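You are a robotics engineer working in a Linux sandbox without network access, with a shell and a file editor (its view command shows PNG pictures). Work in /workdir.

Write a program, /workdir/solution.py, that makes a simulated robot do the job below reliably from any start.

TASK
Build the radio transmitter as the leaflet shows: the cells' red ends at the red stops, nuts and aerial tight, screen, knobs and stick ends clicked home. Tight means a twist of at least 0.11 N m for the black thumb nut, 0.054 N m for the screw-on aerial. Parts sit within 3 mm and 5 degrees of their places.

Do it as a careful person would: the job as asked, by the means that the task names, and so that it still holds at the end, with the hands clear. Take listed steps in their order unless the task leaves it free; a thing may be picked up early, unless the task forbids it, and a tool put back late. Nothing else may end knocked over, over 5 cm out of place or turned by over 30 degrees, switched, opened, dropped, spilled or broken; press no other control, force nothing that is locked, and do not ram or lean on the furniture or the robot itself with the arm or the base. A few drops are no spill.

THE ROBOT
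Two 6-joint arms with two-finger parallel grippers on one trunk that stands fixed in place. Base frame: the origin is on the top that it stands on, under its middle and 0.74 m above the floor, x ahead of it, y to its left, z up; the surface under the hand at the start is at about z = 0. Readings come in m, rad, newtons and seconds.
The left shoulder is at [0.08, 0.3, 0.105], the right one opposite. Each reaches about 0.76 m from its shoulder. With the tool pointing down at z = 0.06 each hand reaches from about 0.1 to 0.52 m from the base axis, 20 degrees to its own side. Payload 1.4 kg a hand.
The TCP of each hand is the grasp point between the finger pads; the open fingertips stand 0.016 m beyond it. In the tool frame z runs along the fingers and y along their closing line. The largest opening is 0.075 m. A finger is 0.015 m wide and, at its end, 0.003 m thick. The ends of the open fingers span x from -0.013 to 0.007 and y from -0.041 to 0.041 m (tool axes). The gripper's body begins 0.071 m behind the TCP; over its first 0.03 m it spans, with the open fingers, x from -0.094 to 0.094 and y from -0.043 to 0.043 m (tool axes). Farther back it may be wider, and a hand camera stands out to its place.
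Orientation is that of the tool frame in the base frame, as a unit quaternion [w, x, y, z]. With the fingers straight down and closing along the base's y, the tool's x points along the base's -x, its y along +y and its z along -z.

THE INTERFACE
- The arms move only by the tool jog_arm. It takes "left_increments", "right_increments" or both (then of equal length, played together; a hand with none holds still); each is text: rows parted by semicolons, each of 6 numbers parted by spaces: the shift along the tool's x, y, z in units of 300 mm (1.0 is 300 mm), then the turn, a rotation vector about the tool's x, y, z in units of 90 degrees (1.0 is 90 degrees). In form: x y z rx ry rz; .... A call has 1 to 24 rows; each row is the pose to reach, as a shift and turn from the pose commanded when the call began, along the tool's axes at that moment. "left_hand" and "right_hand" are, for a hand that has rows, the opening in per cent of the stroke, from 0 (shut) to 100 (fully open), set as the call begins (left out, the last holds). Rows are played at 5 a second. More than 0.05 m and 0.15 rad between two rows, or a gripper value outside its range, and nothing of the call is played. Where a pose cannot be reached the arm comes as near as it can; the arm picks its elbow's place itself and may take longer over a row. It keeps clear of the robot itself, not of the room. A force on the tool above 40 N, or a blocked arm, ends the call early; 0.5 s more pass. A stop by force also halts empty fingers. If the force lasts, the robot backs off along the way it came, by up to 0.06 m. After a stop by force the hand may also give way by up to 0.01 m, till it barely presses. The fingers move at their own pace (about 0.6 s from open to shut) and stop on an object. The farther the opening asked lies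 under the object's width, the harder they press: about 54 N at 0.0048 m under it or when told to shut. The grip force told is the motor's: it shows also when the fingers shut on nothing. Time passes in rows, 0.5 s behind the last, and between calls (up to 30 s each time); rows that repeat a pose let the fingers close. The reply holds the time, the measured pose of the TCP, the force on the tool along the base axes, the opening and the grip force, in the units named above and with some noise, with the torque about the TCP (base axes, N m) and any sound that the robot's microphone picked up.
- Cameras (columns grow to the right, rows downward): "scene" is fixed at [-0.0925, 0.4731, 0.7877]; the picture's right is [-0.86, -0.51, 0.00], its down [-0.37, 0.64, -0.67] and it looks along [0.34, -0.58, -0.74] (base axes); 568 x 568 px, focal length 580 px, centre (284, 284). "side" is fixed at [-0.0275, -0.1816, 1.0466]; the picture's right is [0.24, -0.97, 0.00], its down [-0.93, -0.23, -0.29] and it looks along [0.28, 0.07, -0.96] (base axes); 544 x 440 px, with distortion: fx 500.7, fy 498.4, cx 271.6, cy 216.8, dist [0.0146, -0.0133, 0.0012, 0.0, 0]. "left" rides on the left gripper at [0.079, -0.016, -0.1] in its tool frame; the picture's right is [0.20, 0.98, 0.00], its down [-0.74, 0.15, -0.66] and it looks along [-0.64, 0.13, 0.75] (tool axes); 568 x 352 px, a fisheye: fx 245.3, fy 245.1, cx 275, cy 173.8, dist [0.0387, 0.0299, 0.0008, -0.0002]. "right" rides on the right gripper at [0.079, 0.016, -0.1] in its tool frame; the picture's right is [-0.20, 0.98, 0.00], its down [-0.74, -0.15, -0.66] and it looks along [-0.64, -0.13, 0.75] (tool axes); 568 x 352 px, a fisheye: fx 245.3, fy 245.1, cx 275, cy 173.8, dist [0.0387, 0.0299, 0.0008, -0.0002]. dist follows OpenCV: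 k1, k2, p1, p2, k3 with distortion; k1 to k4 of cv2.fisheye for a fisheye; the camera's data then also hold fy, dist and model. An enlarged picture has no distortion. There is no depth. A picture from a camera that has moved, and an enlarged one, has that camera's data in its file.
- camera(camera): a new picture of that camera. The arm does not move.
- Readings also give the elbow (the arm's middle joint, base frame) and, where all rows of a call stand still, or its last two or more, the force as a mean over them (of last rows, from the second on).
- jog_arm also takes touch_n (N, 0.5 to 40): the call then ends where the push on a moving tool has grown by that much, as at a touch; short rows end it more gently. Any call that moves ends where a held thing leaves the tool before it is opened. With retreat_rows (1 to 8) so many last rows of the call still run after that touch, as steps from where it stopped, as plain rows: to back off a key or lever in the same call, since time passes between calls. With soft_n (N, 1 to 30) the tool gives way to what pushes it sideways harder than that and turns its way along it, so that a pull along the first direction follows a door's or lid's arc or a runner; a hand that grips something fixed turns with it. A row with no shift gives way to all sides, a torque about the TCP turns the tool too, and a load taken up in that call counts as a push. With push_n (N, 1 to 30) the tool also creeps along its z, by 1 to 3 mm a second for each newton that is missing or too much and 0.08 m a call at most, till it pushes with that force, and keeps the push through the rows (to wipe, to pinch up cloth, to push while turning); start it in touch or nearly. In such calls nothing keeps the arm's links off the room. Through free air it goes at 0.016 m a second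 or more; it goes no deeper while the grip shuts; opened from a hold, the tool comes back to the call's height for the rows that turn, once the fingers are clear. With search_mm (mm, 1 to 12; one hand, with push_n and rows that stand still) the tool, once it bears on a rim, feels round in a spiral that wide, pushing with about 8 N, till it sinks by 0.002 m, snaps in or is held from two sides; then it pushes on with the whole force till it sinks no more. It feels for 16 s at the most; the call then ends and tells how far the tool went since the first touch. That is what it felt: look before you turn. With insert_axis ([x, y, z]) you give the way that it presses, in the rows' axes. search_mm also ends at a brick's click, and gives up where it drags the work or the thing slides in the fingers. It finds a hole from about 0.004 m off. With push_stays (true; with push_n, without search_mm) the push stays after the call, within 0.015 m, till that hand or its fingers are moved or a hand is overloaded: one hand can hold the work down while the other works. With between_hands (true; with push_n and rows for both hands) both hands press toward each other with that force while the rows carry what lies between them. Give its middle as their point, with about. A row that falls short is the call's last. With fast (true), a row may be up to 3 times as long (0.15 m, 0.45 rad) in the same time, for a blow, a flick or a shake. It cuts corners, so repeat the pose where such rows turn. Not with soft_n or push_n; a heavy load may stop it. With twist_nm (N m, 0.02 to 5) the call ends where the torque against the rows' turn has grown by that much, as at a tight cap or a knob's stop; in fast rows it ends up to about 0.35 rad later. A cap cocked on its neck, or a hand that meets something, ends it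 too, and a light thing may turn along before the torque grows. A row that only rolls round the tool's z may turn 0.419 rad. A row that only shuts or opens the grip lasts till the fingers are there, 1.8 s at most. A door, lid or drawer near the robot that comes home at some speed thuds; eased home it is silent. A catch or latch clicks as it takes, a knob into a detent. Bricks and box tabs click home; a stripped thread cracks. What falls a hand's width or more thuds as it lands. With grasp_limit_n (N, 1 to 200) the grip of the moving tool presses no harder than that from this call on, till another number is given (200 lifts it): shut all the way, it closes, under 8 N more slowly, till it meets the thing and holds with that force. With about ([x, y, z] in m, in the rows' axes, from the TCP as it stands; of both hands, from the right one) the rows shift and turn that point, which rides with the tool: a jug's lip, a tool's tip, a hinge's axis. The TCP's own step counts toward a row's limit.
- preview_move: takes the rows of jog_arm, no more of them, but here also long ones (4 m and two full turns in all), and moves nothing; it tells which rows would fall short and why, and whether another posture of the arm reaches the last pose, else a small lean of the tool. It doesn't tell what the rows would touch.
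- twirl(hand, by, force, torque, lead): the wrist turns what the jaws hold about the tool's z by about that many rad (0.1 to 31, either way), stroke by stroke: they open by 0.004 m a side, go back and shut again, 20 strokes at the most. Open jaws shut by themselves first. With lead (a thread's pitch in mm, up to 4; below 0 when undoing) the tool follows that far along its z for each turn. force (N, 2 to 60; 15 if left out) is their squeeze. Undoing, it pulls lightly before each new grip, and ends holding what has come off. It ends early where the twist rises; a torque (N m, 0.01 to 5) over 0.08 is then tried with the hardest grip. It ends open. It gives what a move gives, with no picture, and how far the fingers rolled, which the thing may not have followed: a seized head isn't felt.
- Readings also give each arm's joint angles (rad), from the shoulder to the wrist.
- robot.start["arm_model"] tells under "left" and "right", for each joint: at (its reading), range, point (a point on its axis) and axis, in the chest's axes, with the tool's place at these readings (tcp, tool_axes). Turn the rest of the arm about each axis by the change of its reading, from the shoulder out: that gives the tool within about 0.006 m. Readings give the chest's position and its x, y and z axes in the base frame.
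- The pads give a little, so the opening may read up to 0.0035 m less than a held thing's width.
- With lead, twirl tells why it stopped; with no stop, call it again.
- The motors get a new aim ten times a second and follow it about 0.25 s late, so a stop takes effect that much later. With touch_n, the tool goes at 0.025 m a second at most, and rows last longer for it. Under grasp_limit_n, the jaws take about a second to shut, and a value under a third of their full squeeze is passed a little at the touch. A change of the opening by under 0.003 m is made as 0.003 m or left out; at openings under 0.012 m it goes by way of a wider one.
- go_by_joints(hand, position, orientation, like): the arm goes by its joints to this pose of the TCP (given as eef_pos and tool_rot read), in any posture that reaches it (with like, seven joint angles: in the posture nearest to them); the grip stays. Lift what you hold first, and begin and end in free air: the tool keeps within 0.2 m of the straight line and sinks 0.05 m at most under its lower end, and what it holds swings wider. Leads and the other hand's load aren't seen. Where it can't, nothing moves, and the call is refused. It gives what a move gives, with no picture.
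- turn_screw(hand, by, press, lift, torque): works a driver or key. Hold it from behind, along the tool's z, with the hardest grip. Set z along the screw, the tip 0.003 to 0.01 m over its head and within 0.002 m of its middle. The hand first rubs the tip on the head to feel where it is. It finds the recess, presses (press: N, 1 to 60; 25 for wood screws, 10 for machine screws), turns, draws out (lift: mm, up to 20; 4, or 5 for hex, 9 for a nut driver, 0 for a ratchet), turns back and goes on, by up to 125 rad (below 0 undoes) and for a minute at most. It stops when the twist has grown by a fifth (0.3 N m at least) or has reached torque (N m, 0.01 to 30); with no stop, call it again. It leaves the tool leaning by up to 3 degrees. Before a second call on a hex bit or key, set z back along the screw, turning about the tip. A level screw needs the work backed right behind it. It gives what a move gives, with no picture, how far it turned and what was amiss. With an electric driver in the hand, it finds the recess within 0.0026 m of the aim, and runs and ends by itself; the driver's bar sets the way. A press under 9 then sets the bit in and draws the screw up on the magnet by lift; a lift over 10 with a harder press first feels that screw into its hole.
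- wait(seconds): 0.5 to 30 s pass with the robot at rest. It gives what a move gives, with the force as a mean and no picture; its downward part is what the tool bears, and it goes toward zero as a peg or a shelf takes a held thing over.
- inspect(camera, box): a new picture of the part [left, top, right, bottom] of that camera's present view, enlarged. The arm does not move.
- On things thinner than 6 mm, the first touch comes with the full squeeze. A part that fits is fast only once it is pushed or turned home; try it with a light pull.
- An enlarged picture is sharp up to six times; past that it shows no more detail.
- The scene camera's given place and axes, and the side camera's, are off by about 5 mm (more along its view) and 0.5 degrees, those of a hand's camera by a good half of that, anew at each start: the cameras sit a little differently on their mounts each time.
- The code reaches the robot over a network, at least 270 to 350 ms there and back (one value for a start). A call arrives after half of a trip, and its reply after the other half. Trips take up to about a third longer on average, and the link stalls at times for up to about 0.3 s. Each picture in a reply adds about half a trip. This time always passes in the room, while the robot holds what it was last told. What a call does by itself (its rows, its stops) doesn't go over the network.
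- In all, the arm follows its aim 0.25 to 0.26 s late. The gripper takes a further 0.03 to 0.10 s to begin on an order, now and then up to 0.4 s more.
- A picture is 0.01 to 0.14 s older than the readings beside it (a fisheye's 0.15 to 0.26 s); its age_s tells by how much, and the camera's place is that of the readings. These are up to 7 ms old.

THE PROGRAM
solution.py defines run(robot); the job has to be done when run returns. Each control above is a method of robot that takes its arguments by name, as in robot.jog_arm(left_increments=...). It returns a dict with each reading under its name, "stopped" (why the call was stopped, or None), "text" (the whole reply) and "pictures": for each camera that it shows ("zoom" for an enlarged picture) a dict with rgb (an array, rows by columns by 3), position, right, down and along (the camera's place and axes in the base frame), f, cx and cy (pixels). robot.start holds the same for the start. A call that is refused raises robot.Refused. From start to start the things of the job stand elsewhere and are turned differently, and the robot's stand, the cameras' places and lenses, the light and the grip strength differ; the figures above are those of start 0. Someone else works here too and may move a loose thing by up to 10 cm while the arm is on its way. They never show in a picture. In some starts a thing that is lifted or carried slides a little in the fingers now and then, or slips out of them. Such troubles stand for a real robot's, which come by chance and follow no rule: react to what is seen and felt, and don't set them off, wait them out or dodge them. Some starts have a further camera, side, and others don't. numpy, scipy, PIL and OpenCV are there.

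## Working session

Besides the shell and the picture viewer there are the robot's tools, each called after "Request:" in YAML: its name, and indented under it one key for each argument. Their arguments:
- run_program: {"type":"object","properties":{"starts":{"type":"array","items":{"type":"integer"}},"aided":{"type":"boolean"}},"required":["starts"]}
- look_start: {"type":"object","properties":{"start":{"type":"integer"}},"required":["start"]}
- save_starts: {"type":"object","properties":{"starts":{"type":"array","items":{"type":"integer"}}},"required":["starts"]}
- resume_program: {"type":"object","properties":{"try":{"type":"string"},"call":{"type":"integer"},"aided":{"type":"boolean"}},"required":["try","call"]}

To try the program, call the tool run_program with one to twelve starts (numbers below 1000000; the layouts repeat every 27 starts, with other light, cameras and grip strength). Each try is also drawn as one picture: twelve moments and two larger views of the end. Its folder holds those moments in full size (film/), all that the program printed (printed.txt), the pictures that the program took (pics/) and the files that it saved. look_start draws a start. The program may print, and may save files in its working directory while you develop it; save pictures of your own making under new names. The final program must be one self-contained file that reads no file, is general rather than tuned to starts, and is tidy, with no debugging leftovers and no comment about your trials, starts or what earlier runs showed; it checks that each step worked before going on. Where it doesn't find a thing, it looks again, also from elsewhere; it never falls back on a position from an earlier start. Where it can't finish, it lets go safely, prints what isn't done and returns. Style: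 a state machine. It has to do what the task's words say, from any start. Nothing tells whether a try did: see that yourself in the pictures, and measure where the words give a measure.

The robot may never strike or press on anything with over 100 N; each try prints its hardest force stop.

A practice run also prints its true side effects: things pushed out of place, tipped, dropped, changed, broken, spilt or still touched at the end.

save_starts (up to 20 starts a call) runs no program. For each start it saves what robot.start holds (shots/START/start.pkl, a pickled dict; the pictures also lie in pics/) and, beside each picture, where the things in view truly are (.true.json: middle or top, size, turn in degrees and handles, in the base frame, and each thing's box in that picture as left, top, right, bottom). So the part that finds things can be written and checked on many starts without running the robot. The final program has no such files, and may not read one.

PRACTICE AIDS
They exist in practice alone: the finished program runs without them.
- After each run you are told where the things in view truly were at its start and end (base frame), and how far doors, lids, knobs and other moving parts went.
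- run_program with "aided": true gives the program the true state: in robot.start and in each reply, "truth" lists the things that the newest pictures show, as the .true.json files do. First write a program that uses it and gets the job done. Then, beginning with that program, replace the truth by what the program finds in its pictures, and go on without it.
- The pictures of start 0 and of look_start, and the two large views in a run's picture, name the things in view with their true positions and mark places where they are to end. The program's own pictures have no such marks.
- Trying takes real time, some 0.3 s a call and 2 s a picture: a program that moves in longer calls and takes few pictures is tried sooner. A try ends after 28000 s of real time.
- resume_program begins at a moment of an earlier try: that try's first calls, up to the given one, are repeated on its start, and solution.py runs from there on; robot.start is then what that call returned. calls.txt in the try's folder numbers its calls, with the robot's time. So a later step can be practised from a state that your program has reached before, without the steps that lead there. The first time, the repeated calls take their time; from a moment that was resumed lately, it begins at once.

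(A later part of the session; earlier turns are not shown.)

```bash
cd /workdir; cat src/m_job.py
```

```text
# ---------------------------------------------------------------- the job

class Unfinished(Exception):
    """The job can't go on."""


class Job:
    """The state machine: each state does its work, checks it, and returns the next state."""

    OVERHEAD = 55 * MM
    PECKS = ((0, 0), (-1.1, 0), (1.1, 0), (0, 1.2), (0, -1.2), (-2.2, 0), (2.2, 0))

    def __init__(self, robot):
        self.body = Body(robot)
        self.things, self.letdowns, self.seated, self.steps = [], [], {}, list(STEPS)
        self.sight = Sight(self.body, self.things)
        self.first_wall = min(-0.42, self.body.hands[1].pose[1, 3] - 0.1)
        self.chart = Chart([hand.foot for hand in self.body.hands], self.first_wall)
        self.chance = np.random.default_rng(0)
        self.thing = self.taking = self.leaving = self.spin = self.last_seen = self.turning = None
        self.final, self.patience, self.barred, self.misses, self.clicks, self.turned = False, 1.0, [], 0, 0, 0.0

    def run(self):
        state = self.wake
        try:
            while state:
                try:
                    state = state()
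                except Slip:
                    state = self.recover
        except (Unfinished, self.body.robot.Refused) as reason:
            self.give_up(reason)

    def give_up(self, reason):
        """Puts down what is held, draws the hands back and tells what is left."""
        print("Not done:", ", ".join(step.kind.name for step in self.steps), "-", reason)
        self.patience = 1.0
        with contextlib.suppress(Unfinished, Slip, self.body.robot.Refused):
            while self.taking and self.hand.load:
                self.put_aside()()
            if self.taking:
                self.release(self.hand.opening + 8 * MM)
        with contextlib.suppress(Slip, self.body.robot.Refused):
            self.withdraw()

    def spend(self, share):
        """Uses up a share of the patience that there is for one step."""
        self.patience -= share
        if self.patience < 0:
            raise Unfinished("the " + self.step.kind.name + " could not be put in")

    @property
    def step(self):
        return self.steps[0]

    @property
    def hand(self):
        return self.taking.hand

    @property
    def back(self):
        return next((thing for thing in self.things if thing.kind is BACK), None)

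    def loose(self, kind):
        return [thing for thing in self.things if thing.kind is kind and thing not in self.seated.values()]

    def missing(self, kind):
        return kind.count - sum(thing.kind is kind for thing in self.things)

    # ------------------------------------------------------------ moving about

    def planner(self, without=None, blanket=0.0):
        return Planner(self.body.hands, self.chart.relief([thing for thing in self.things if thing is not without], blanket),
                       self.barred)

    def go(self, hand, pose, opening=None):
        """Brings the hand to a pose by a clear way, over all loose things if it can, and tells whether it got there."""
        width = hand.opening if opening is None else max(opening, hand.opening)
        for blanket in (self.OVERHEAD, 0.0):
            planner = self.planner(blanket=blanket)
            way = planner.route(hand, pose, width)
            if way is None and self.park(self.body.other(hand)):
                way = planner.route(hand, pose, width)
            if way is not None:
                return hand.travel(way, opening)
        return False

    def park(self, hand):
        """Folds the arm away over its own side, and tells whether it had to move."""
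        for swing, blanket in itertools.product((0.7, 0.4, 0.1), (self.OVERHEAD, 0.0)):
            folded = np.array([swing * hand.side, -0.1, 1.6, 1.4, 0, 0])
            if np.abs(hand.joints - folded).max() < 0.1:
                return False
            planner = self.planner(blanket=blanket)
            if planner.passable(hand, folded[None], hand.opening, 0.02):
                way = planner.route(hand, hand.arm.links(folded)[6, 0], hand.opening)
                if way is not None:
                    return hand.travel(way)
        return False

    def visit(self, hand, point, span, distance):
        """Brings the hand's camera over a point, and tells whether it could."""
        views, costs = self.sight.views(hand, self.planner(blanket=self.OVERHEAD), point, span, distance)
        order = np.argsort(costs + 0.5 * self.chance.random(len(costs)))
        return any(self.go(hand, hand.arm.links(views[number])[6, 0]) for number in order[:4])

    def frame_on(self, hand, thing):
        """A picture of a thing from where the hand is."""
        spread = 3 * thing.doubt + 6 * MM + self.sight.sway(hand, hand.joints, thing.middle)[:3, :3].trace() ** 0.5
        return hand.picture(carry(thing.pose, thing.shape.corners), spread)

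    def confirm(self, hand, thing):
        """Measures a thing from where the hand is, and tells whether it is there."""
        thing.doubt = max(thing.doubt, 4 * MM)
        picture = self.frame_on(hand, thing)
        fit = self.sight.locate(picture, thing)
        return fit is not None and merit(picture, thing.kind, fit) > 0.5

    # ------------------------------------------------------------ getting to know the arms and the table

    def wake(self):
        """Finds a shell to calibrate the arms by."""
        cameras = [camera for camera in ("scene", "side") if camera in self.body.robot.start["pictures"]]
        pictures = [self.body.overview(camera) for camera in cameras]
        for hand in self.body.hands:
            self.park(hand)
        pictures += [self.body.overview(camera) for camera in cameras]
        self.take_stock(pictures, (BACK, FACE), 0.74)
        for distance in (0.4, 0.33, 0.44):
            if not self.things:
                self.take_stock(self.sweep(self.chart.around(np.array([0.28, 0]), 0.25), distance), (BACK, FACE), 0.7)
        if not self.things:
            raise Unfinished("neither shell is to be seen")
        for thing in self.things:
            thing.put(flat(thing.pose), 0.01)
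        self.chart = Chart([hand.foot for hand in self.body.hands], self.first_wall)
        return self.calibrate

    def calibrate(self):
        """Looks at the shells with each hand from the sides that tell most about the arm's errors."""
        marks = list(self.things)
        for hand in self.body.hands:
            self.park(self.body.other(hand))
            planner, sightings = self.planner(blanket=self.chart.UNSEEN), self.sight.calibration.sightings[hand.arm]
            trimmed, tried = False, [hand.joints]
            for _ in range(16):
                if len(sightings) == 8:
                    break
                trimmed = trimmed or trim_camera(hand)
                distances, margin = ((0.22, 0.32), 0.015) if len(sightings) > 1 else ((0.36,), 0.04)
                options = [(cost - self.sight.gain(hand, joints, mark.middle), mark, joints)
                           for mark in marks for distance in distances
                           for joints, cost in zip(*self.sight.views(hand, planner, mark.middle, 0.1, distance, margin))
                           if np.abs(tried - joints).max(1).min() > 0.3]
                for _, mark, joints in sorted(options, key=lambda option: option[0] + self.chance.random())[:6]:
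                    way = planner.route(hand, hand.arm.links(joints)[6, 0], hand.opening)
                    tried.append(joints)
                    if way is not None and hand.travel(way):
                        self.sight.locate(self.frame_on(hand, mark), mark)
                        break
                for mark in marks:
                    mark.pose = flat(mark.pose) if mark.spot is None else self.sight.calibration.pose_of(mark.spot)
            if len(sightings) < 3 or not trimmed:
                raise Unfinished("the " + hand.name + " arm can't be calibrated")
        return self.survey

    def sweep(self, wanted, distance):
        """Pictures from that distance which between them show the wanted cells of the chart."""
        pictures, chart, span = [], self.chart, 0.38 * distance
        chances = 2 * wanted
        for hand in sorted(self.body.hands, key=lambda hand: hand.pose[1, 3] * hand.side):
            while True:
                own = (chances > 0) & (chart.y * hand.side >= 0) & (chart.y > chart.wall - 0.12)
                amount = cv2.boxFilter(own.astype(np.float32), -1, (int(1.3 * span / chart.PITCH) | 1,) * 2, normalize=False)
                worthwhile = amount >= (200 if distance > 0.35 else 8)
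                if not worthwhile.any():
                    break
                pull = worthwhile * cv2.GaussianBlur(amount, (0, 0), 6) * np.exp(-norm(chart.points - hand.pose[:3, 3]) / 0.5)
                point = chart.points[np.unravel_index(pull.argmax(), pull.shape)]
                if abs(point[1]) < 0.2:
                    self.park(self.body.other(hand))
                if self.visit(hand, point, span, distance):
                    pictures.append(hand.picture(point, span))
                    labels = tones_of(pictures[-1])
                    chances[chart.add(pictures[-1], labels == TONES.index("table"), labels > 0)] = 0
                    chart.update(self.things)
                chances -= chart.around(point, span)
        return pictures

    def letdowns_at(self, point):
        """How often a thing that was thought to be there has not borne a closer look."""
        return sum(norm(point - place) < 0.012 for place in self.letdowns)

    def take_stock(self, pictures, kinds, least, toppled=False):
        """Adds the missing things of those kinds that the pictures show."""
        for kind in kinds:
            if self.missing(kind):
                found = find(pictures, kind, self.things, self.chart, self.sight.sway, least - 0.12 * (kind is TRAY), toppled)
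                sure = [thing for worth, thing in found if kind is TRAY or worth - 0.08 * self.letdowns_at(thing.middle) > least]
                self.things += sure[:self.missing(kind)]
                self.chart.update(self.things)

    def survey(self):
        """Looks over the whole table, then closer at what is not explained."""
        self.take_stock(self.sweep(self.chart.bench, 0.36), KINDS, 0.73)
        for distance, least in ((0.27, 0.71), (0.22, 0.68)):
            if any(self.missing(kind) for kind in KINDS if kind is not TRAY):
                self.take_stock(self.sweep(self.chart.puzzling, distance), KINDS, least, True)
        return self.choose

    def search(self):
        """Looks for a part that isn't where it was: near that place first, then everywhere."""
        kind = self.step.kind if self.back else BACK
        rounds = [(self.chart.bench, 0.33, 0.7), (self.chart.bench, 0.26, 0.64)]
        if self.last_seen is not None:
            rounds[:0] = [(self.chart.around(self.last_seen, radius), 0.28, least) for radius, least in ((0.06, 0.72), (0.14, 0.68))]
        missing = self.missing(kind)
        for wanted, distance, least in rounds:
            self.take_stock(self.sweep(wanted, distance), [kind], least, True)
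            if self.missing(kind) < missing:
                return self.choose
        if self.back and self.loose(kind):
            return self.choose
        raise Unfinished("the " + kind.name + " is nowhere to be seen")

    def lose(self, thing):
        self.last_seen = thing.middle
        self.letdowns.append(thing.middle)
        self.things.remove(thing)
        return self.search

    def recover(self):
        """Opens the hand that has lost its load, and has the load looked for."""
        hand = self.hand
        self.last_seen, hand.load = hand.pose[:3, 3], None
        hand.set_opening(hand.grip.width + 8 * MM)
        return self.search

    def move_work(self, motion):
        for thing in (self.back, *self.seated.values()):
            thing.pose = motion @ thing.pose

    def locate_work(self, picture):
        """Moves the shell and all that is in it to where the picture shows it, and tells whether it does."""
        mark = self.seated.get(FACE_STEP, self.back)
        seen = Thing(mark.kind, mark.pose, 2.5 * MM)
        if not self.sight.locate(picture, seen):
            return False
        self.move_work(seen.pose @ inverse(mark.pose))
        return True

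    def track(self):
        """Has a free hand look for the shell, with all that is in it, round the place where it was."""
        self.spend(0.1)
        parts, before = [self.back, *self.seated.values()], self.back.pose
        pieces = [piece.moved(inverse(before) @ part.pose) for part in parts for piece in part.shape.pieces]
        work = Kind("radio", pieces, 1, ("white" if FACE_STEP in self.seated else "dark", " ".join(TONES[2:]), 9000, 60000))
        others = [thing for thing in self.things if thing not in parts]
        hands = [hand for hand in self.body.hands if not hand.load]
        for attempt, hand in zip(range(10), itertools.cycle(hands)):
            point = (before[:3, 3] + self.chance.normal(0, 0.012 * attempt, 3)) * [1, 1, 0]
            self.park(self.body.other(hand))
            if self.visit(hand, point, 0.15, 0.38):
                for _, found in find([hand.picture(point, 0.2)], work, others, self.chart, self.sight.sway, 0.62)[:1]:
                    self.move_work(flat(found.pose) @ inverse(before))
                    self.chart.update(self.things)
                    return self.reroute if self.hand.load else self.choose
        raise Unfinished("the shell is nowhere to be seen")

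    # ------------------------------------------------------------ fetching a part

    @property
    def seat(self):
        step = self.step
        return self.seated[step.on].pose @ inverse(step.on.seat) @ step.seat if step.on else self.back.pose @ step.seat

    def goals(self, planner):
        """The stances in which the next part can be put in."""
        step = self.step
        return planner.stances(step.kind, step.kind.grips, shifted(self.seat, step.short * UP), step.rise + 0.012,
                               most_lean=(10 if step.push or step.twist else 25) * DEG, least_room=0.04, push=step.push)

    def choose(self):
        """Picks the next step's part, and how to bring it to its seat."""
        if not self.steps:
            return self.withdraw
        kind = self.step.kind
        self.spend(0.025)
        if not self.back or not self.loose(kind):
            return self.search
        for self.thing in sorted(self.loose(kind), key=lambda thing: (thing is not self.thing, norm(thing.middle - self.back.middle))):
            planner = self.planner(self.thing)
            goals = self.goals(planner)
            taking, leaving = planner.transfer(self.thing, goals)
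            if taking:
                self.taking, self.leaving, self.final = taking, leaving, leaving in goals.values()
                return self.approach
        return self.reconsider
< truncated lines 301-306 >
... hand: abs(norm(thing.middle - hand.foot) - 0.3))
        if self.visit(hand, thing.middle, thing.kind.size / 2 + 0.02, 0.2 + thing.kind.size / 2) and not self.confirm(hand, thing):
            return self.lose(thing)
        self.sweep((self.chart.around(self.thing.middle, 0.16) | self.chart.around(self.back.middle, 0.22)) & self.chart.puzzling, 0.25)
        return self.choose

    def hover(self, tool, opening):
        """The pose straight over a tool's pose that is clear of all loose things."""
        joints = self.planner(blanket=self.OVERHEAD).raised(self.hand, tool, opening, 5 * MM)[-1]
        return self.hand.arm.links(joints)[6, 0]

    def bar(self, stance):
        self.barred.append(stance)
        return self.reroute if self.hand.load else self.choose

    def approach(self):
        """Looks at the part from just above it."""
        hand, thing, stance = self.hand, self.thing, self.taking
        self.park(self.body.other(hand))
        hand.set_opening(stance.opening, 1)
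        for other in (stance, self.leaving):
            if not hand.reaches(shifted(other.tool, -2 * MM * UP)):
                return self.bar(other)
        if not self.go(hand, self.hover(stance.tool, stance.opening)):
            return self.bar(stance)
        before = thing.middle
        if not self.confirm(hand, thing):
            return self.lose(thing)
        part = thing.kind.nearest(thing.pose, stance.part)
        if norm(thing.middle - before) > 8 * MM or norm(gap(part, stance.part)[3:]) > 15 * DEG:
            return self.choose
        stance.part = part
        return self.grasp

    def grasp(self):
        """Lowers the open fingers round the part, shuts them and lifts it."""
        hand, thing, stance = self.hand, self.thing, self.taking
        tool, above = stance.part @ stance.grip.pose, hand.pose
        hand.glide(shifted(tool, 14 * MM * UP), stride=0.012)
        if hand.glide(tool, stride=0.005)[2] > -5 * MM and hand.settle(tool, 0.7 * MM, 2)[2] > -3.5 * MM:
            held = inverse(hand.pose) @ stance.part
            hand.set_opening(0, 4)
            if -5 * MM < hand.opening - stance.grip.width < 2 * MM:
                hand.anchor = hand.in_hand = self.squared(held, stance.grip)
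                hand.load, hand.grip = thing, stance.grip
                self.things.remove(thing)
                hand.glide(shifted(hand.pose, 0.025 * UP), stride=0.01)
                self.sight.weigh_load(hand.picture(self.framing()))
                return self.carry if self.final else self.set_down
            hand.set_opening(stance.opening)
        hand.glide(above)
        self.spend(0.05)
        return self.bar(stance) if self.chance.random() < 0.5 else self.choose

    @staticmethod
    def squared(held, grip):
        """How a part sits in the hand once the pads have centred and squared it."""
        nominal = inverse(grip.pose)
        pivot = np.array([0, 0, 12 * MM])
        miss = gap(shifted(held, -pivot) @ inverse(shifted(nominal, -pivot)), np.eye(4)) * [1, 0, 1, 0, 1, 0]
        return frame(None, pivot) @ nudged(np.eye(4), miss) @ shifted(nominal, -pivot)

    def framing(self, *others):
        """Points round the load, for a picture of it."""
        pose, shape = self.hand.pose @ self.hand.in_hand, self.hand.load.shape
        corners = carry(pose, shape.corners)
        return np.vstack([corners + unit(corners - carry(pose, shape.middle)) * 0.012, *others])

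    def reroute(self):
        """Finds a new way to the seat for the load, or else a place on the table."""
        self.spend(0.03)
        self.leaving = self.goals(self.planner()).get((self.hand, self.hand.grip))
        return self.carry if self.leaving else self.put_aside

    def put_aside(self):
        """Finds a place on the table for the load."""
        self.spend(0.05)
        key = self.hand, self.hand.grip
        stances = [stop[key] for stop in self.planner().stops(self.thing, [self.hand.grip]) if key in stop]
        self.leaving = min(stances, key=lambda stance: stance.cost, default=self.taking)
        return self.set_down

    def set_down(self):
        """Stands the load on the table."""
        hand, thing, stance = self.hand, self.thing, self.leaving
        if not self.go(hand, shifted(stance.part, 0.02 * UP) @ inverse(hand.in_hand)):
            return self.bar(stance)
        self.sight.weigh_load(hand.picture(self.framing()))
        tool = stance.part @ inverse(hand.in_hand)
        if hand.glide(shifted(tool, 3 * MM * UP), stride=0.006, free=False)[2] < -6 * MM:
            hand.glide(shifted(hand.pose, 0.03 * UP))
            return self.bar(stance)
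        for _ in range(4):
            if hand.glide(shifted(tool, (min(hand.pose[2, 3] - tool[2, 3], 2 * MM) - 4 * MM) * UP), 0.002, free=False)[2] < -1.3 * MM:
                break
        self.release(stance.opening)
        thing.put(stance.part, 4 * MM)
        return self.choose if self.sight.locate(self.frame_on(hand, thing), thing) else self.lose(thing)

    def let_go(self):
        """Counts the load among the things again, where it now is."""
        hand = self.hand
        thing, hand.load = hand.load, None
        thing.put(hand.pose @ hand.in_hand, 3 * MM)
        self.things.append(thing)

    def release(self, opening):
        """Eases the hand, opens it and draws it up."""
        hand = self.hand
        hand.press(0, 1)
        if hand.load:
            self.let_go()
        hand.set_opening(opening, 1)
        hand.glide(shifted(hand.pose, 0.03 * UP), stride=0.008)

    # ------------------------------------------------------------ putting a part in

    def over_seat(self, height):
        """The tool's pose that holds the load so high over its seat."""
        return shifted(self.seat, height * self.back.pose[:3, 2]) @ self.spin @ inverse(self.hand.in_hand)

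    @property
    def height(self):
        return self.hand.pose[2, 3] - self.over_seat(0)[2, 3]

    def carry(self):
        """Brings the load over its seat, and makes sure that the work is still there."""
        hand, step, before = self.hand, self.step, self.seat
        self.spin = frame(before[:3, :3].T @ step.kind.nearest(before, self.leaving.part)[:3, :3])
        hover = self.hover(self.over_seat(step.rise + 10 * MM), hand.opening)
        if step.kind is FACE:
            asides = [hover @ frame(None, [back, side * far, 0]) for far, back in ((0.15, 0), (0.13, -0.05), (0.13, 0.05)) for side in (-1, 1)]
            asides[:2] = sorted(asides[:2], key=lambda pose: norm(pose[:3, 3] - hand.pose[:3, 3]))
            looks = (hand.picture(carry(self.back.pose, BACK.shape.box)) for pose in asides
                     if joint_room(hand.arm.joints(pose)) > 0.05 and self.go(hand, pose))
            if not any(map(self.locate_work, looks)) and self.misses % 2 == 0:
                self.misses += 1
                return self.track
            hover = self.hover(self.over_seat(step.rise + 10 * MM), hand.opening)
        if not self.go(hand, hover):
            return self.bar(self.leaving)
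        if not self.study_seat():
            return self.track
        return self.reroute if norm(gap(self.seat, before) * [1, 1, 0, 0, 0, 0.08]) > 12 * MM else self.align

    def study_seat(self):
        """Measures the load and the work in one picture, and tells whether the work is there."""
        step = self.step
        picture = self.hand.picture(self.framing(carry(self.seat, circle(0, 0, 0, 70, 8)) + step.rise * UP))
        self.sight.weigh_load(picture)
        if step.kind is FACE:
            return True
        if not self.locate_work(picture):
            return False
        guide = self.seated.get(step.on, self.back)
        if step.on or FACE_STEP in self.seated:
            fit = self.sight.refine(picture, guide, [0.8, 0.8, 0.2], [0.2, 0.2, 0.5])
            if fit.score > FIRM:
                guide.pose = nudged(guide.pose, gap(fit.pose, guide.pose) * [1, 1, 0, 0, 0, 1])
        return True

    def align(self):
        """Holds the load just over its guide."""
        hand, clear = self.hand, self.step.rise + 2.5 * MM
        for _ in range(4):
            target = self.over_seat(clear)
            miss = gap(target, hand.pose)
            if miss[2] < -6 * MM and norm(miss[:2]) > 2 * MM:
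                hand.glide(shifted(target, -0.7 * miss[2] * UP))
            if norm(miss[:2]) < 1.5 * MM and abs(miss[2]) < 4 * MM:
                hand.settle(target, 0.45 * MM)
                return self.insert
            hand.settle(target, 1.5 * MM, 2)
            self.study_seat()
        return self.retry

    def retry(self):
        """Lifts the load off for another go; when that has failed too often, it is put down and taken anew."""
        self.spend(0.06)
        self.misses += 1
        self.hand.press(0, 1)
        self.hand.glide(shifted(self.hand.pose, max(self.step.rise + 10 * MM - self.height, 5 * MM) * UP), stride=0.005, free=False)
        if self.misses % 2:
            return self.carry
        self.barred.append(self.leaving)
        return self.put_aside

    def lower(self, height, aside):
        """Lowers the load by stages, that far beside its guide, and tells whether nothing held it up."""
        for _ in range(8):
            before = self.height
            if before < height + 1.2 * MM:
                return True
            left = self.hand.glide(shifted(self.over_seat(max(before - 5 * MM, height)), aside), stride=0.003, free=False)
            if left[2] < -1.8 * MM or self.height > before - 0.3 * MM:
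                return False
        return False

    def insert(self):
        """Lowers the load along its guide; where it meets the rim, it is lifted and tried a little to each side."""
        hand, step = self.hand, self.step
        entered = step.rise - 2 * MM if step.push or step.twist else step.short + 2.5 * MM
        self.clicks, away = self.body.clicks, unit((self.seat[:3, 3] - hand.eye[:3, 3]) * [1, 1, 0])
        for ahead, sideways in self.PECKS:
            aside = (ahead * away + sideways * np.cross(UP, away)) * MM
            if aside.any():
                hand.press(0, 1)
                hand.settle(shifted(self.over_seat(self.height + 2.5 * MM), aside), 0.5 * MM, 3, free=False)
            if self.lower(step.short + 1 * MM, aside):
                hand.settle(shifted(self.over_seat(step.short + 1 * MM), aside), 0.7 * MM, 2, free=False)
            if not step.short or self.height > entered:
                hand.press(2.5)
            if self.height > entered and not aside.any():
                self.study_seat()
            if self.height <= entered:
                return self.push if step.push else self.start_thread if step.twist else self.check
            entered += 0.25 * MM
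        return self.retry

    def push(self):
        """Presses the load harder and harder till it clicks home."""
        for force in (10, 18, 25, 31, 36):
            if self.body.clicks > self.clicks:
                break
            self.hand.press(force)
        return self.check if self.body.clicks > self.clicks else self.retry

    def start_thread(self):
        """Leaves the load standing on its thread."""
        self.let_go()
        self.plan_strokes()
        self.turned = 0.0
        return self.run_down

    def plan_strokes(self):
        hand, part = self.hand, shifted(self.seat, 2 * MM * UP) @ self.spin
        self.turning = self.planner(self.thing).turning(hand, part, hand.grip, self.leaving.opening)

    def along(self):
        """The number of the stroke's posture that the hand is nearest to."""
        return np.abs(self.turning[:, 5] - self.hand.joints[5]).argmin()

    def turn_back(self, number):
        """Opens the fingers and turns them back to that posture of the stroke."""
        number = max(number, 0)
        path = self.turning[number:self.along() + 1][::2][::-1]
        self.hand.stroke(np.vstack([path, self.turning[number]]), self.hand.grip.width + 14 * MM, fast=True)

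    def turn(self, path, force, twist):
        """Turns the part while bearing down on it, and tells whether it met that twist."""
        before = self.hand.joints[5]
        stopped = self.hand.stroke(path, 0, force, twist_nm=twist)
        self.turned += self.hand.joints[5] - before
        return "torque" in (stopped or "")

    def run_down(self):
        """Turns the part down its thread, stroke by stroke, till it bears on its seat; one that never does is taken anew."""
        for _ in range(80):
            ahead = self.turning[self.along() + 1:][:23]
            if self.turned > 60:
                break
            if len(ahead) and self.turn(ahead, 6, 0.6 * self.step.twist):
                return self.tighten
            self.turn_back(len(self.turning) - 24)
        self.release(self.leaving.opening)
        self.spend(0.3)
        return self.choose

    def tighten(self):
        """Presses on the part, so that the work stays put, and turns it slowly till it has borne the twist twice running."""
        hand = self.hand
        self.spend(0.005)
        self.turn_back(len(self.turning) // 2 - 3)
        self.locate_work(hand.picture(carry(self.seat, circle(0, 0, 0, 110, 8))))
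        self.plan_strokes()
        for _ in range(2):
            self.turn_back(len(self.turning) // 2 - 3)
            hand.set_opening(0, 3)
            hand.press(8)
            ahead = self.turning[self.along():][:6]
            path = np.vstack([np.linspace(start, end, 5)[1:] for start, end in zip(ahead, ahead[1:])])
            if not self.turn(path, 8, self.step.twist):
                hand.press(0, 1)
                return self.run_down
        return self.check

    def check(self):
        """Lets the part go, and looks whether it is in its seat."""
        hand, step, thing = self.hand, self.step, self.thing
        self.release(min(self.leaving.opening, hand.grip.width + (4 if step.short else 8) * MM))
        for look in range(3):
            if look:
                self.visit(hand, self.seat[:3, 3], 0.05, 0.2)
            picture = hand.picture(carry(self.seat, circle(0, 0, 0, 180 if step.kind is FACE else 110, 8)))
            self.locate_work(picture)
            fit = match(picture, thing.shape, [self.seat], spread_of([0.7, 0.7, 4], [3, 3, 2]), self.sight.screens(picture, thing))
            miss = gap(fit.pose, self.seat) * (fit.score > FIRM)
            if step.push or step.twist or fit.score > 0.5 and norm(miss[:2]) < 2.6 * MM and miss[2] < 4 * MM and norm(miss[3:]) < 4.5 * DEG:
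                thing.pose = nudged(self.seat, miss * [1, 1, 0, 0, 0, 1])
                self.seated[self.steps.pop(0)] = thing
                self.patience, self.barred, self.misses = 1.0, [], 0
                return self.choose
        thing.pose = fit.pose
        return self.choose if fit.score > 0.55 else self.lose(thing)

    def withdraw(self):
        for hand in self.body.hands:
            self.park(hand)


def run(robot):
    Job(robot).run()
```

```bash
cd /workdir; sed -n 296,310p src/m_job.py; cat src/g_hand.py src/h_plan.py
```

```text
            taking, leaving = planner.transfer(self.thing, goals)
            if taking:
                self.taking, self.leaving, self.final = taking, leaving, leaving in goals.values()
                return self.approach
        return self.reconsider

    def reconsider(self):
        """Finds no way for a part, so looks closely at it and at what seems to be in the way."""
        self.spend(0.15)
        self.barred, thing = [], self.thing
        hand = min(self.body.hands, key=lambda hand: abs(norm(thing.middle - hand.foot) - 0.3))
        if self.visit(hand, thing.middle, thing.kind.size / 2 + 0.02, 0.2 + thing.kind.size / 2) and not self.confirm(hand, thing):
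            return self.lose(thing)
        self.sweep((self.chart.around(self.thing.middle, 0.16) | self.chart.around(self.back.middle, 0.22)) & self.chart.puzzling, 0.25)
        return self.choose


# ---------------------------------------------------------------- moving and looking with a hand

class Slip(Exception):
    """The load has left the fingers."""


class Hand:
    """One arm with its gripper and camera. All poses here are true ones, not the motors' readings."""

    def __init__(self, body, name, side):
        self.body, self.name, self.side = body, name, side
        self.foot = np.array([0.06, 0.3 * side, 0.105])
        self.joints, self.aim, self.sag, self.play = None, None, np.zeros(6), 0.0
        self.load, self.in_hand, self.anchor, self.grip = None, None, None, None
        self.cast = np.ones(3, np.float32)
        self.read(body.reply)
        self.lens = Picture(body.reply["pictures"][name])
        self.arm = Arm(self.foot, inverse(self.reading) @ self.lens.pose)

    def read(self, reply):
        w, x, y, z = reply[self.name + "_tool_rot"]
        self.reading = frame(Rotation.from_quat([x, y, z, w]).as_matrix(), reply[self.name + "_eef_pos"])
        self.opening = reply[self.name + "_opening"]
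        self.swing_to(joints_for(shifted(self.reading, -self.foot)))

    def swing_to(self, joints):
        if self.joints is not None:
            self.play = float(np.clip(self.play + self.joints[0] - joints[0], -PLAY, PLAY))
        self.joints = joints

    @property
    def pose(self):
        return self.arm.links(self.joints, self.play)[6, 0]

    @property
    def eye(self):
        return self.pose @ self.arm.camera()

    def fingers(self):
        """The fingers as things that hide others."""
        pose = self.pose
        return [(solids, pose @ frame(None, [0, side * self.opening / 2, 0])) for side, solids in FINGER_SOLIDS.items()]

    def bones(self, whole=True):
        """Points along the middle of the arm up to its elbow, or of the whole arm and its hand."""
        frames = self.arm.links(self.joints)[:, 0]
        shoulder, elbow, wrist = frames[1:4, :3, 3]
        corners = [shoulder * [1, 1, 0.4], shoulder, elbow]
        if whole:
            corners += [carry(frames[2], [FOREARM[0], 0, 0.06]), wrist, *carry(frames[6], np.array([
                [-44, 0, -150], [55, 0, -105], [-50, 0, -70], [-20, 0, -30]]) * MM)]
        return np.vstack([np.linspace(start, end, 6) for start, end in zip(corners, corners[1:])])

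    def joints_to(self, pose):
        joints = self.arm.joints(pose, self.play)
        swing = joints[0] - self.joints[0]
        return joints if abs(swing) < 0.04 * DEG else self.arm.joints(pose, -math.copysign(PLAY, swing))

    def take_aim(self):
        """Tells the motors to stay where they are, so that their aim is known again."""
        if self.aim is None:
            self.aim, reply = self.joints, self.body.reply
            with contextlib.suppress(self.body.robot.Refused):
                self.body.call("go_by_joints", hand=self.name, position=reply[self.name + "_eef_pos"],
                               orientation=reply[self.name + "_tool_rot"], like=reply[self.name + "_joint angles"])

    def rows(self, start, joints):
        """The text of the rows that lead from one posture through the others."""
        steps = inverse(chain(start)[6, 0]) @ chain(joints)[6]
        numbers = np.c_[steps[:, :3, 3] / 0.3, rotvec(steps[:, :3, :3]) / (np.pi / 2)]
        return {self.name + "_increments": ";".join(" ".join(f"{n:.6f}" for n in row) for row in numbers)}

    def reaches(self, pose):
        """Whether the robot's controller lets the hand take that pose."""
        self.take_aim()
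        rows = self.rows(self.aim, np.linspace(self.aim, self.joints_to(pose), 5)[1:])
        return "no clear posture" not in self.body.robot.preview_move(**rows)["text"]

    def send(self, aims, opening=None, **options):
        """Plays rows of aims for the motors, and tells why they were stopped, if they were."""
        self.take_aim()
        if opening is not None:
            options[self.name + "_hand"] = float(np.clip(100 * opening / STROKE, 0, 100))
        aims = in_rows([self.aim, *aims], 0.049, 0.42 if options.get("fast") else 0.147)
        for first in range(0, len(aims), 24):
            rows = np.array(aims[first:first + 24])
            reply = self.body.call("jog_arm", **self.rows(self.aim, rows), **options)
            stopped = reply["stopped"] or "out of reach" * ("out of reach" in reply["text"])
            self.aim = None if stopped else rows[-1]
            if self.load and self.opening < self.grip.width - 6 * MM:
                raise Slip
            if stopped:
                return stopped
        return None

    def aims_for(self, path, force=0.0):
        """The motors' aims that take the joints along a path while the tool bears down with a force, in N."""
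        earlier = np.vstack([[self.joints] * 4, path])[:len(path)]
        if len(path) > 4:
            self.swing_to(earlier[-1])
        return list(path + lead_for(path - earlier) - self.sag + strain_for(path, -force * UP))

    def follow(self, path, opening=None, rest=0, free=True):
        """Takes the joints along a path; in free air it also learns how far they sag."""
        self.take_aim()
        aims = self.aims_for(path)
        stopped = self.send(aims + aims[-1:] * rest, opening)
        if free and not stopped:
            miss = self.joints - path[-1]
            self.sag = self.sag + 0.12 * np.clip(miss, -2 * TRAIL, 2 * TRAIL)
            if np.abs(miss).max() > 1.5 * DEG:
                self.aim = None
        return stopped

    def stroke(self, path, opening, force=0.0, **options):
        """Opens or shuts the fingers, then takes the joints along a path."""
        self.take_aim()
        return self.send([self.aim] + self.aims_for(path, force), opening, **options)

    def travel(self, waypoints, opening=None):
        """Goes by the joints through the waypoints, and tells whether it got to the last."""
        stopped = self.follow(np.array(in_rows([self.joints, *waypoints], 0.043, 0.135)), opening, 1)
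        return not stopped and np.abs(self.joints - waypoints[-1]).max() < 4 * DEG

    def glide(self, pose, stride=0.02, free=True):
        """Goes straight toward the pose, and gives the step that is left to it."""
        start = self.pose
        step = gap(pose, start)
        count = int(max(norm(step[:3]) / stride, norm(step[3:]) / 0.1)) + 1
        path = [self.arm.joints(nudged(start, step * share), self.play) for share in np.arange(1, count) / count]
        self.follow(np.array(path + [self.joints_to(pose)]), rest=count > 1, free=free)
        return gap(pose, self.pose)

    def settle(self, pose, within=0.5 * MM, tries=4, free=True):
        """Takes up what the soft joints have left of the way to the pose."""
        step = gap(pose, self.pose)
        for _ in range(tries):
            square = norm(step[3:]) < 0.5 * DEG
            if norm(step[:3] * [1, 1, 0.6]) < within and square:
                break
            self.glide(shifted(self.pose, step[:3]) if square else pose, free=free)
            step = gap(pose, self.pose)
        return step

    def press(self, force, rows=3):
        """Bears down on what is under the tool with that force, in N; with none it just stands there."""
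        self.take_aim()
        aim = self.joints - self.sag + strain_for(self.joints, -force * UP)
        return self.send([*np.linspace(self.aim, aim, rows + 1)[1:], aim])

    def set_opening(self, opening, rows=2, **options):
        self.take_aim()
        return self.send([self.aim] * rows, opening, **options)

    def picture(self, points, margin=0.0):
        """A picture enlarged to the points and a margin in m round them."""
        self.lens.pose = self.eye
        points = np.atleast_2d(points)
        pixels = np.clip(self.lens.project(points), 0, self.lens.size)
        margin *= self.lens.focal[0] / norm(points.mean(0) - self.lens.pose[:3, 3])
        side = np.clip(np.ptp(pixels, axis=0).max() + 2 * margin, 64, 300)
        corner = np.clip((pixels.min(0) + pixels.max(0) - side) / 2, 0, self.lens.size - side)
        box = [int(n) for n in (*corner, *(corner + side))]
        data = self.body.robot.inspect(camera=self.name, box=box)["pictures"]["zoom"]
        picture = Picture(data)
        picture.pose, picture.hand, picture.joints, picture.play = self.eye, self, self.joints, self.play
        picture.tool, picture.fingers, picture.cast = self.pose, self.fingers(), self.cast
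        picture.bones = np.vstack([self.bones(False), self.body.other(self).bones()])
        return picture


class Body:
    """The robot's two hands, its last reply, and how many clicks it has heard."""

    def __init__(self, robot):
        self.robot, self.reply, self.clicks = robot, robot.start, 0
        self.hands = [Hand(self, "left", 1), Hand(self, "right", -1)]

    def call(self, control, **arguments):
        self.reply = getattr(self.robot, control)(**arguments)
        heard = self.reply["text"].partition("heard:")[2]
        self.clicks += "snap" in heard or "click" in heard
        for hand in self.hands:
            hand.read(self.reply)
        return self.reply

    def overview(self, camera):
        """A picture from one of the fixed cameras."""
        picture = Picture(self.robot.camera(camera=camera)["pictures"][camera])
        picture.hand, picture.joints, picture.fingers, picture.cast = None, None, [], np.ones(3, np.float32)
        picture.bones = np.vstack([hand.bones() for hand in self.hands])
        return picture

    def other(self, hand):
        return self.hands[1 - self.hands.index(hand)]


# ---------------------------------------------------------------- choosing grips, places and ways

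LIFT = 0.045


class Stance:
    """A hand at a part: the grip, the part's pose as it is held, the opening round it, and how awkward it all is."""

    def __init__(self, hand, grip, part, opening, cost):
        self.hand, self.grip, self.part, self.opening, self.cost = hand, grip, part, opening, cost
        self.tool = part @ grip.pose


class Planner:
    """Answers questions of reach and room for one state of the table; barred lists stances that have failed."""

    def __init__(self, hands, relief, barred=()):
        self.hands, self.relief, self.barred = hands, relief, barred

    @staticmethod
    def bones(frames):
        """Points along the arm from the middle of the upper arm to the wrist."""
        shoulder, elbow, wrist, neck = (frames[link, :, :3, 3] for link in (1, 2, 3, 4))
        bend = elbow + frames[2, :, :3, 0] * FOREARM[0] + frames[2, :, :3, 2] * 0.06
        return np.stack([(shoulder + elbow) / 2, elbow, bend, (2 * bend + wrist) / 3, (bend + 2 * wrist) / 3, wrist, neck], 1)

    @staticmethod
    def own_room(frames, body):
        """How far the points of the hand are from the middle of the arm's own upper arm."""
        shoulder, upper = frames[1, :, None, :3, 3], frames[1, :, None, :3, 2]
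        along = np.clip(((body - shoulder) * upper).sum(2, keepdims=True), 0, UPPER_ARM)
        return norm(body - shoulder - along * upper).min(1)

    def arm_room(self, frames):
        return self.relief.over(self.relief.wide, self.bones(frames)) - 0.045

    def elbow_room(self, frames, body):
        """How far the points of the hand keep outside the zone round the robot that its controller may forbid."""
        feet = [np.hypot(norm(body[..., :2] - hand.foot[:2]), np.maximum(body[..., 2] - 0.09, 0)).min(1) for hand in self.hands]
        return np.minimum(self.own_room(frames, body) - 0.048, np.min(feet, 0) - 0.066)

    def opening_at(self, hand, tool, grip):
        """The opening that leaves the hand most room at that pose, and a cost for how little that is."""
        relief, width, best = self.relief, grip.width, (None, np.inf)
        frames = hand.arm.links(hand.arm.joints(tool))
        for spare in (10 * MM, 7 * MM) if grip.rough else (14 * MM, 8 * MM, 4 * MM):
            opening = min(width + spare, STROKE)
            body = carry(tool, HAND_BODY.at(opening))
            ends = carry(tool, np.vstack([FINGER_ENDS.at(between) for between in (width, (width + opening) / 2, opening + MM)]))
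            if relief.over(relief.exact, ends) > 0.2 * MM and relief.over(relief.fine, body) > 2 * MM and self.arm_room(frames)[0] > 0:
                elbow_room = self.elbow_room(frames, np.vstack([body[::3], ends[::40]])[None])[0]
                headroom = relief.over(relief.coarse, body)
                cost = (25 * (14 * MM - spare) + 0.4 * (relief.over(relief.fine, ends) < 0.2 * MM)
                        + 0.6 * (headroom < 5 * MM) + 70 * max(0.015 - elbow_room, 0))
                if elbow_room > -0.015 and headroom > -0.04:
                    best = min(best, (opening, cost), key=lambda pair: pair[1])
            if best[1] < 0.2:
                break
        return best

    def is_barred(self, hand, tool):
        return any(stance.hand is hand and norm(gap(stance.tool, tool) * [1, 1, 1, 0.04, 0.04, 0.04]) < 6 * MM for stance in self.barred)

    def stances(self, kind, grips, pose, lift, most_lean=52 * DEG, least_room=0.06, push=0.0):
        """For each hand and grip, the best stance at a part from which it can be lifted that far and given that push."""
        found, parts = {}, kind.spins(pose)
        tools = parts[None] @ np.array([grip.pose for grip in grips])[:, None]
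        leans = np.arccos(np.clip(-tools[..., 2, 2], -1, 1))
        raised = tools.copy()
        raised[..., 2, 3] += lift
        for hand in self.hands:
            joints = hand.arm.joints(np.stack([tools, raised]).reshape(-1, 4, 4)).reshape((2,) + leans.shape + (6,))
            room = joint_room(joints).min(0)
            costs = 0.3 * leans + 0.06 * np.abs(joints[0, ..., 5]) + 4 * np.maximum(0.3 - room, 0)
            if push:
                costs += 30 * np.maximum(0.04 - joint_room(joints[0] + strain_for(joints[0].reshape(-1, 6), -push * UP).reshape(joints[0].shape)), 0)
            costs[(room < least_room) | (leans > most_lean) | (np.abs(tools[..., 2, 1]) > 0.3)] = np.inf
            for number, grip in enumerate(grips):
                best = None
                for spin in np.argsort(costs[number]):
                    cost = costs[number, spin] + grip.cost
                    if cost >= (best.cost if best else np.inf):
                        break
                    opening, tightness = self.opening_at(hand, tools[number, spin], grip)
                    if cost + tightness < (best.cost if best else np.inf) and not self.is_barred(hand, tools[number, spin]):
                        best = Stance(hand, grip, parts[spin], opening, cost + tightness)
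                if best:
                    found[hand, grip] = best
        return found

    def free_spots(self, radius, count):
        """Well-spread points within easy reach that have that much bare table round them."""
        bare = cv2.distanceTransform((self.relief.coarse[::2, ::2] < 2 * MM).astype(np.uint8), cv2.DIST_L2, 5) * 4 * MM
        points = np.stack(np.indices(bare.shape), 2) * 4 * MM + Relief.CORNER
        reach = np.array([norm(points - hand.foot[:2]) for hand in self.hands])
        merit = (np.minimum(bare, radius + 0.05) - 0.3 * np.maximum(np.abs(reach - 0.29).min(0) - 0.05, 0)
                 - 0.2 * np.maximum(reach.max(0) - 0.38, 0))
        merit[(bare < radius) | (points[..., 0] < 0.1) | (reach.min(0) > 0.46)] = -np.inf
        spots = []
        while len(spots) < count and merit.max() > -np.inf:
            spots.append(points[np.unravel_index(merit.argmax(), merit.shape)])
            merit[norm(points - spots[-1]) < 0.06] = -np.inf
        return spots

    def transfer(self, thing, goals):
        """The stances to take and to leave a part with, on the easiest way to one of the goal stances."""
        kind, pose = thing.kind, thing.rested
        here = self.stances(kind, kind.grips, pose, LIFT)
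        ways = {key: (stance.cost, stance) for key, stance in goals.items()}

        def easiest():
            return min(((here[key].cost + ways[key][0], here[key], ways[key][1]) for key in here if key in ways),
                       key=lambda way: way[0], default=(np.inf, None, None))

        if easiest()[0] > 1.8 and goals:
            grips = kind.grips
            if abs(pose[2, 2]) < 0.7 and kind.rough_grips and min([9] + [stance.cost for stance in here.values()]) > 1.2:
                here.update(self.stances(kind, kind.rough_grips, pose, LIFT))
                grips = grips + list({grip: None for _, grip in here if grip.rough})
            stops = self.stops(thing, grips)
            for stop in stops * 4:
                onward = [stance.cost + ways[key][0] for key, stance in stop.items() if key in ways and not stance.grip.rough]
                for key, stance in stop.items() if onward else ():
                    cost = min(onward) + stance.cost + 1
                    if cost < ways.get(key, (np.inf,))[0]:
                        ways[key] = cost, stance
        return easiest()[1:]

    def stops(self, thing, grips):
        """The stances at places on the table where the part could be set down on its way."""
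        kind = thing.kind
        rests = [rest for rest in kind.stances if rest is kind.stances[0] or thing.pose[2, 2] < 0.7 and abs(rest[2, 2]) < 0.7]
        stops = []
        for spot in self.free_spots(kind.size / 2 + 8 * MM, 9):
            for rest in rests:
                lying = abs(rest[2, 2]) < 0.7
                for yaw in np.arange(0, 360 if lying else 360 / (kind.turns or 8), 45) * DEG:
                    stops.append(self.stances(kind, grips if lying else kind.grips, frame(rot_z(yaw), [*spot, 0]) @ rest, LIFT,
                                              least_room=0.16))
        return stops

    def leeway(self, hand, path, opening, margin):
        """How much room the arm and its load have to spare at rows of joint angles; below zero it isn't enough."""
        frames = hand.arm.links(path)
        points = [HAND_BODY.at(opening)[::2], HAND_ROUGH.at(opening)]
        if hand.load:
            points.append(carry(hand.in_hand, hand.load.shape.points[::12]))
        points = np.vstack(points) @ frames[6, :, :3, :3].transpose(0, 2, 1) + frames[6, :, None, :3, 3]
        other = hand.body.other(hand)
        theirs = np.vstack([self.bones(other.arm.links(other.joints))[0], carry(other.pose, HAND_BODY.at(other.opening)[::16]),
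                            carry(other.pose, HAND_ROUGH.at(other.opening)[::16])])
        apart = cKDTree(theirs).query(np.concatenate([points[:, ::8], self.bones(frames)], 1), distance_upper_bound=0.1)[0].min(1)
        return np.min([self.relief.over(self.relief.coarse, points) - margin, self.arm_room(frames),
                       self.elbow_room(frames, points[:, ::3]) + 0.018 - 2 * min(margin, 0.01), apart - 0.06, 0.2 * (joint_room(path) - 0.02)], 0)

    def turning(self, hand, part, grip, opening):
        """The postures of the longest clear stroke that turns a part clockwise about its axis, through the present one."""
        angles = np.arange(-30, 31) * 0.14
        path = hand.arm.joints(np.array([part @ frame(rot_z(-angle)) @ grip.pose for angle in angles]), hand.play)
        frames = hand.arm.links(path)
        body = HAND_BODY.at(opening) @ frames[6, :, :3, :3].transpose(0, 2, 1) + frames[6, :, None, :3, 3]
        room = np.min([self.relief.over(self.relief.fine, body), self.arm_room(frames), self.elbow_room(frames, body[:, ::3]) - 5 * MM], 0)
        clear = (room >= min(room[30], 0)) & (joint_room(path) > 0.035) & (np.abs(path[:, 5] - path[30, 5] - angles) < 1.5)
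        before, after = (np.logical_and.accumulate(side).sum() for side in (clear[29::-1], clear[31:]))
        return path[30 - before:31 + after]

    def raised(self, hand, pose, opening, margin):
        """The joint angles on the way straight up from a pose till the hand is clear, or as clear as it gets."""
        path = hand.arm.joints(np.array([shifted(pose, height * UP) for height in np.arange(0, 0.13, 0.01)]))
        path = path[:max(np.logical_and.accumulate(joint_room(path) > 0.03).sum(), 1)]
        return list(path[:np.minimum(self.leeway(hand, path, opening, margin), 0).argmax() + 1])

    def passable(self, hand, path, opening, margin):
        """Whether a path is clear, once it has left a tight place in which it may begin."""
        leeway = np.minimum(self.leeway(hand, path, opening, margin), 0)
        return leeway[-1] == 0 and (leeway >= np.maximum.accumulate(leeway) - 2 * MM).all()

    def route(self, hand, pose, opening):
        """Waypoints from where the hand is to a pose: up, across by the joints, and down."""
        for margin in (0.02, 0.01, 4 * MM):
            up, down = self.raised(hand, hand.pose, opening, margin), self.raised(hand, pose, opening, margin)[::-1]
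            start, end = up[-1], down[0]
            for via in self.detours(start, end) if self.passable(hand, end[None], opening, margin) else ():
                corners = [start] + via + [end]
                path = np.vstack([np.linspace(a, b, int(np.abs(b - a).sum() / 0.06) + 2) for a, b in zip(corners, corners[1:])])
                if all(self.passable(hand, part, opening, margin) for part in (np.vstack([path[::5], end]), path)):
                    return up[2:-1:2] + up[1:][-1:] + via + down[:-1:2] + down[-1:]
        return None

    @staticmethod
    def detours(start, end):
        yield []
        for lift in (0.15, 0.3, 0.5):
            yield [(start + end) / 2 - [0, lift, 0, 0, 0, 0]]
            yield [joints - [0, lift, 0, 0, 0, 0] for joints in (start, end)]
        for folded in ([0.1, 1.5, 1.2, 0], [-0.1, 1.7, 1.3, 0], [0.3, 1.1, 1.3, 0], [-0.4, 2.0, 1.0, 0]):
            for roll in ((start[5], end[5]), (start[5], start[5]), (end[5], end[5]), (0, 0)):
                yield [np.r_[joints[0], folded, turn] for joints, turn in zip((start, end), roll)]
        chance = np.random.default_rng(0)
        for _ in range(40):
            yield [(start + end) / 2 + chance.normal(0, [0.3, 0.3, 0.3, 0.3, 0.4, 0.7]) - [0, 0.25, 0, 0, 0, 0]]
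```

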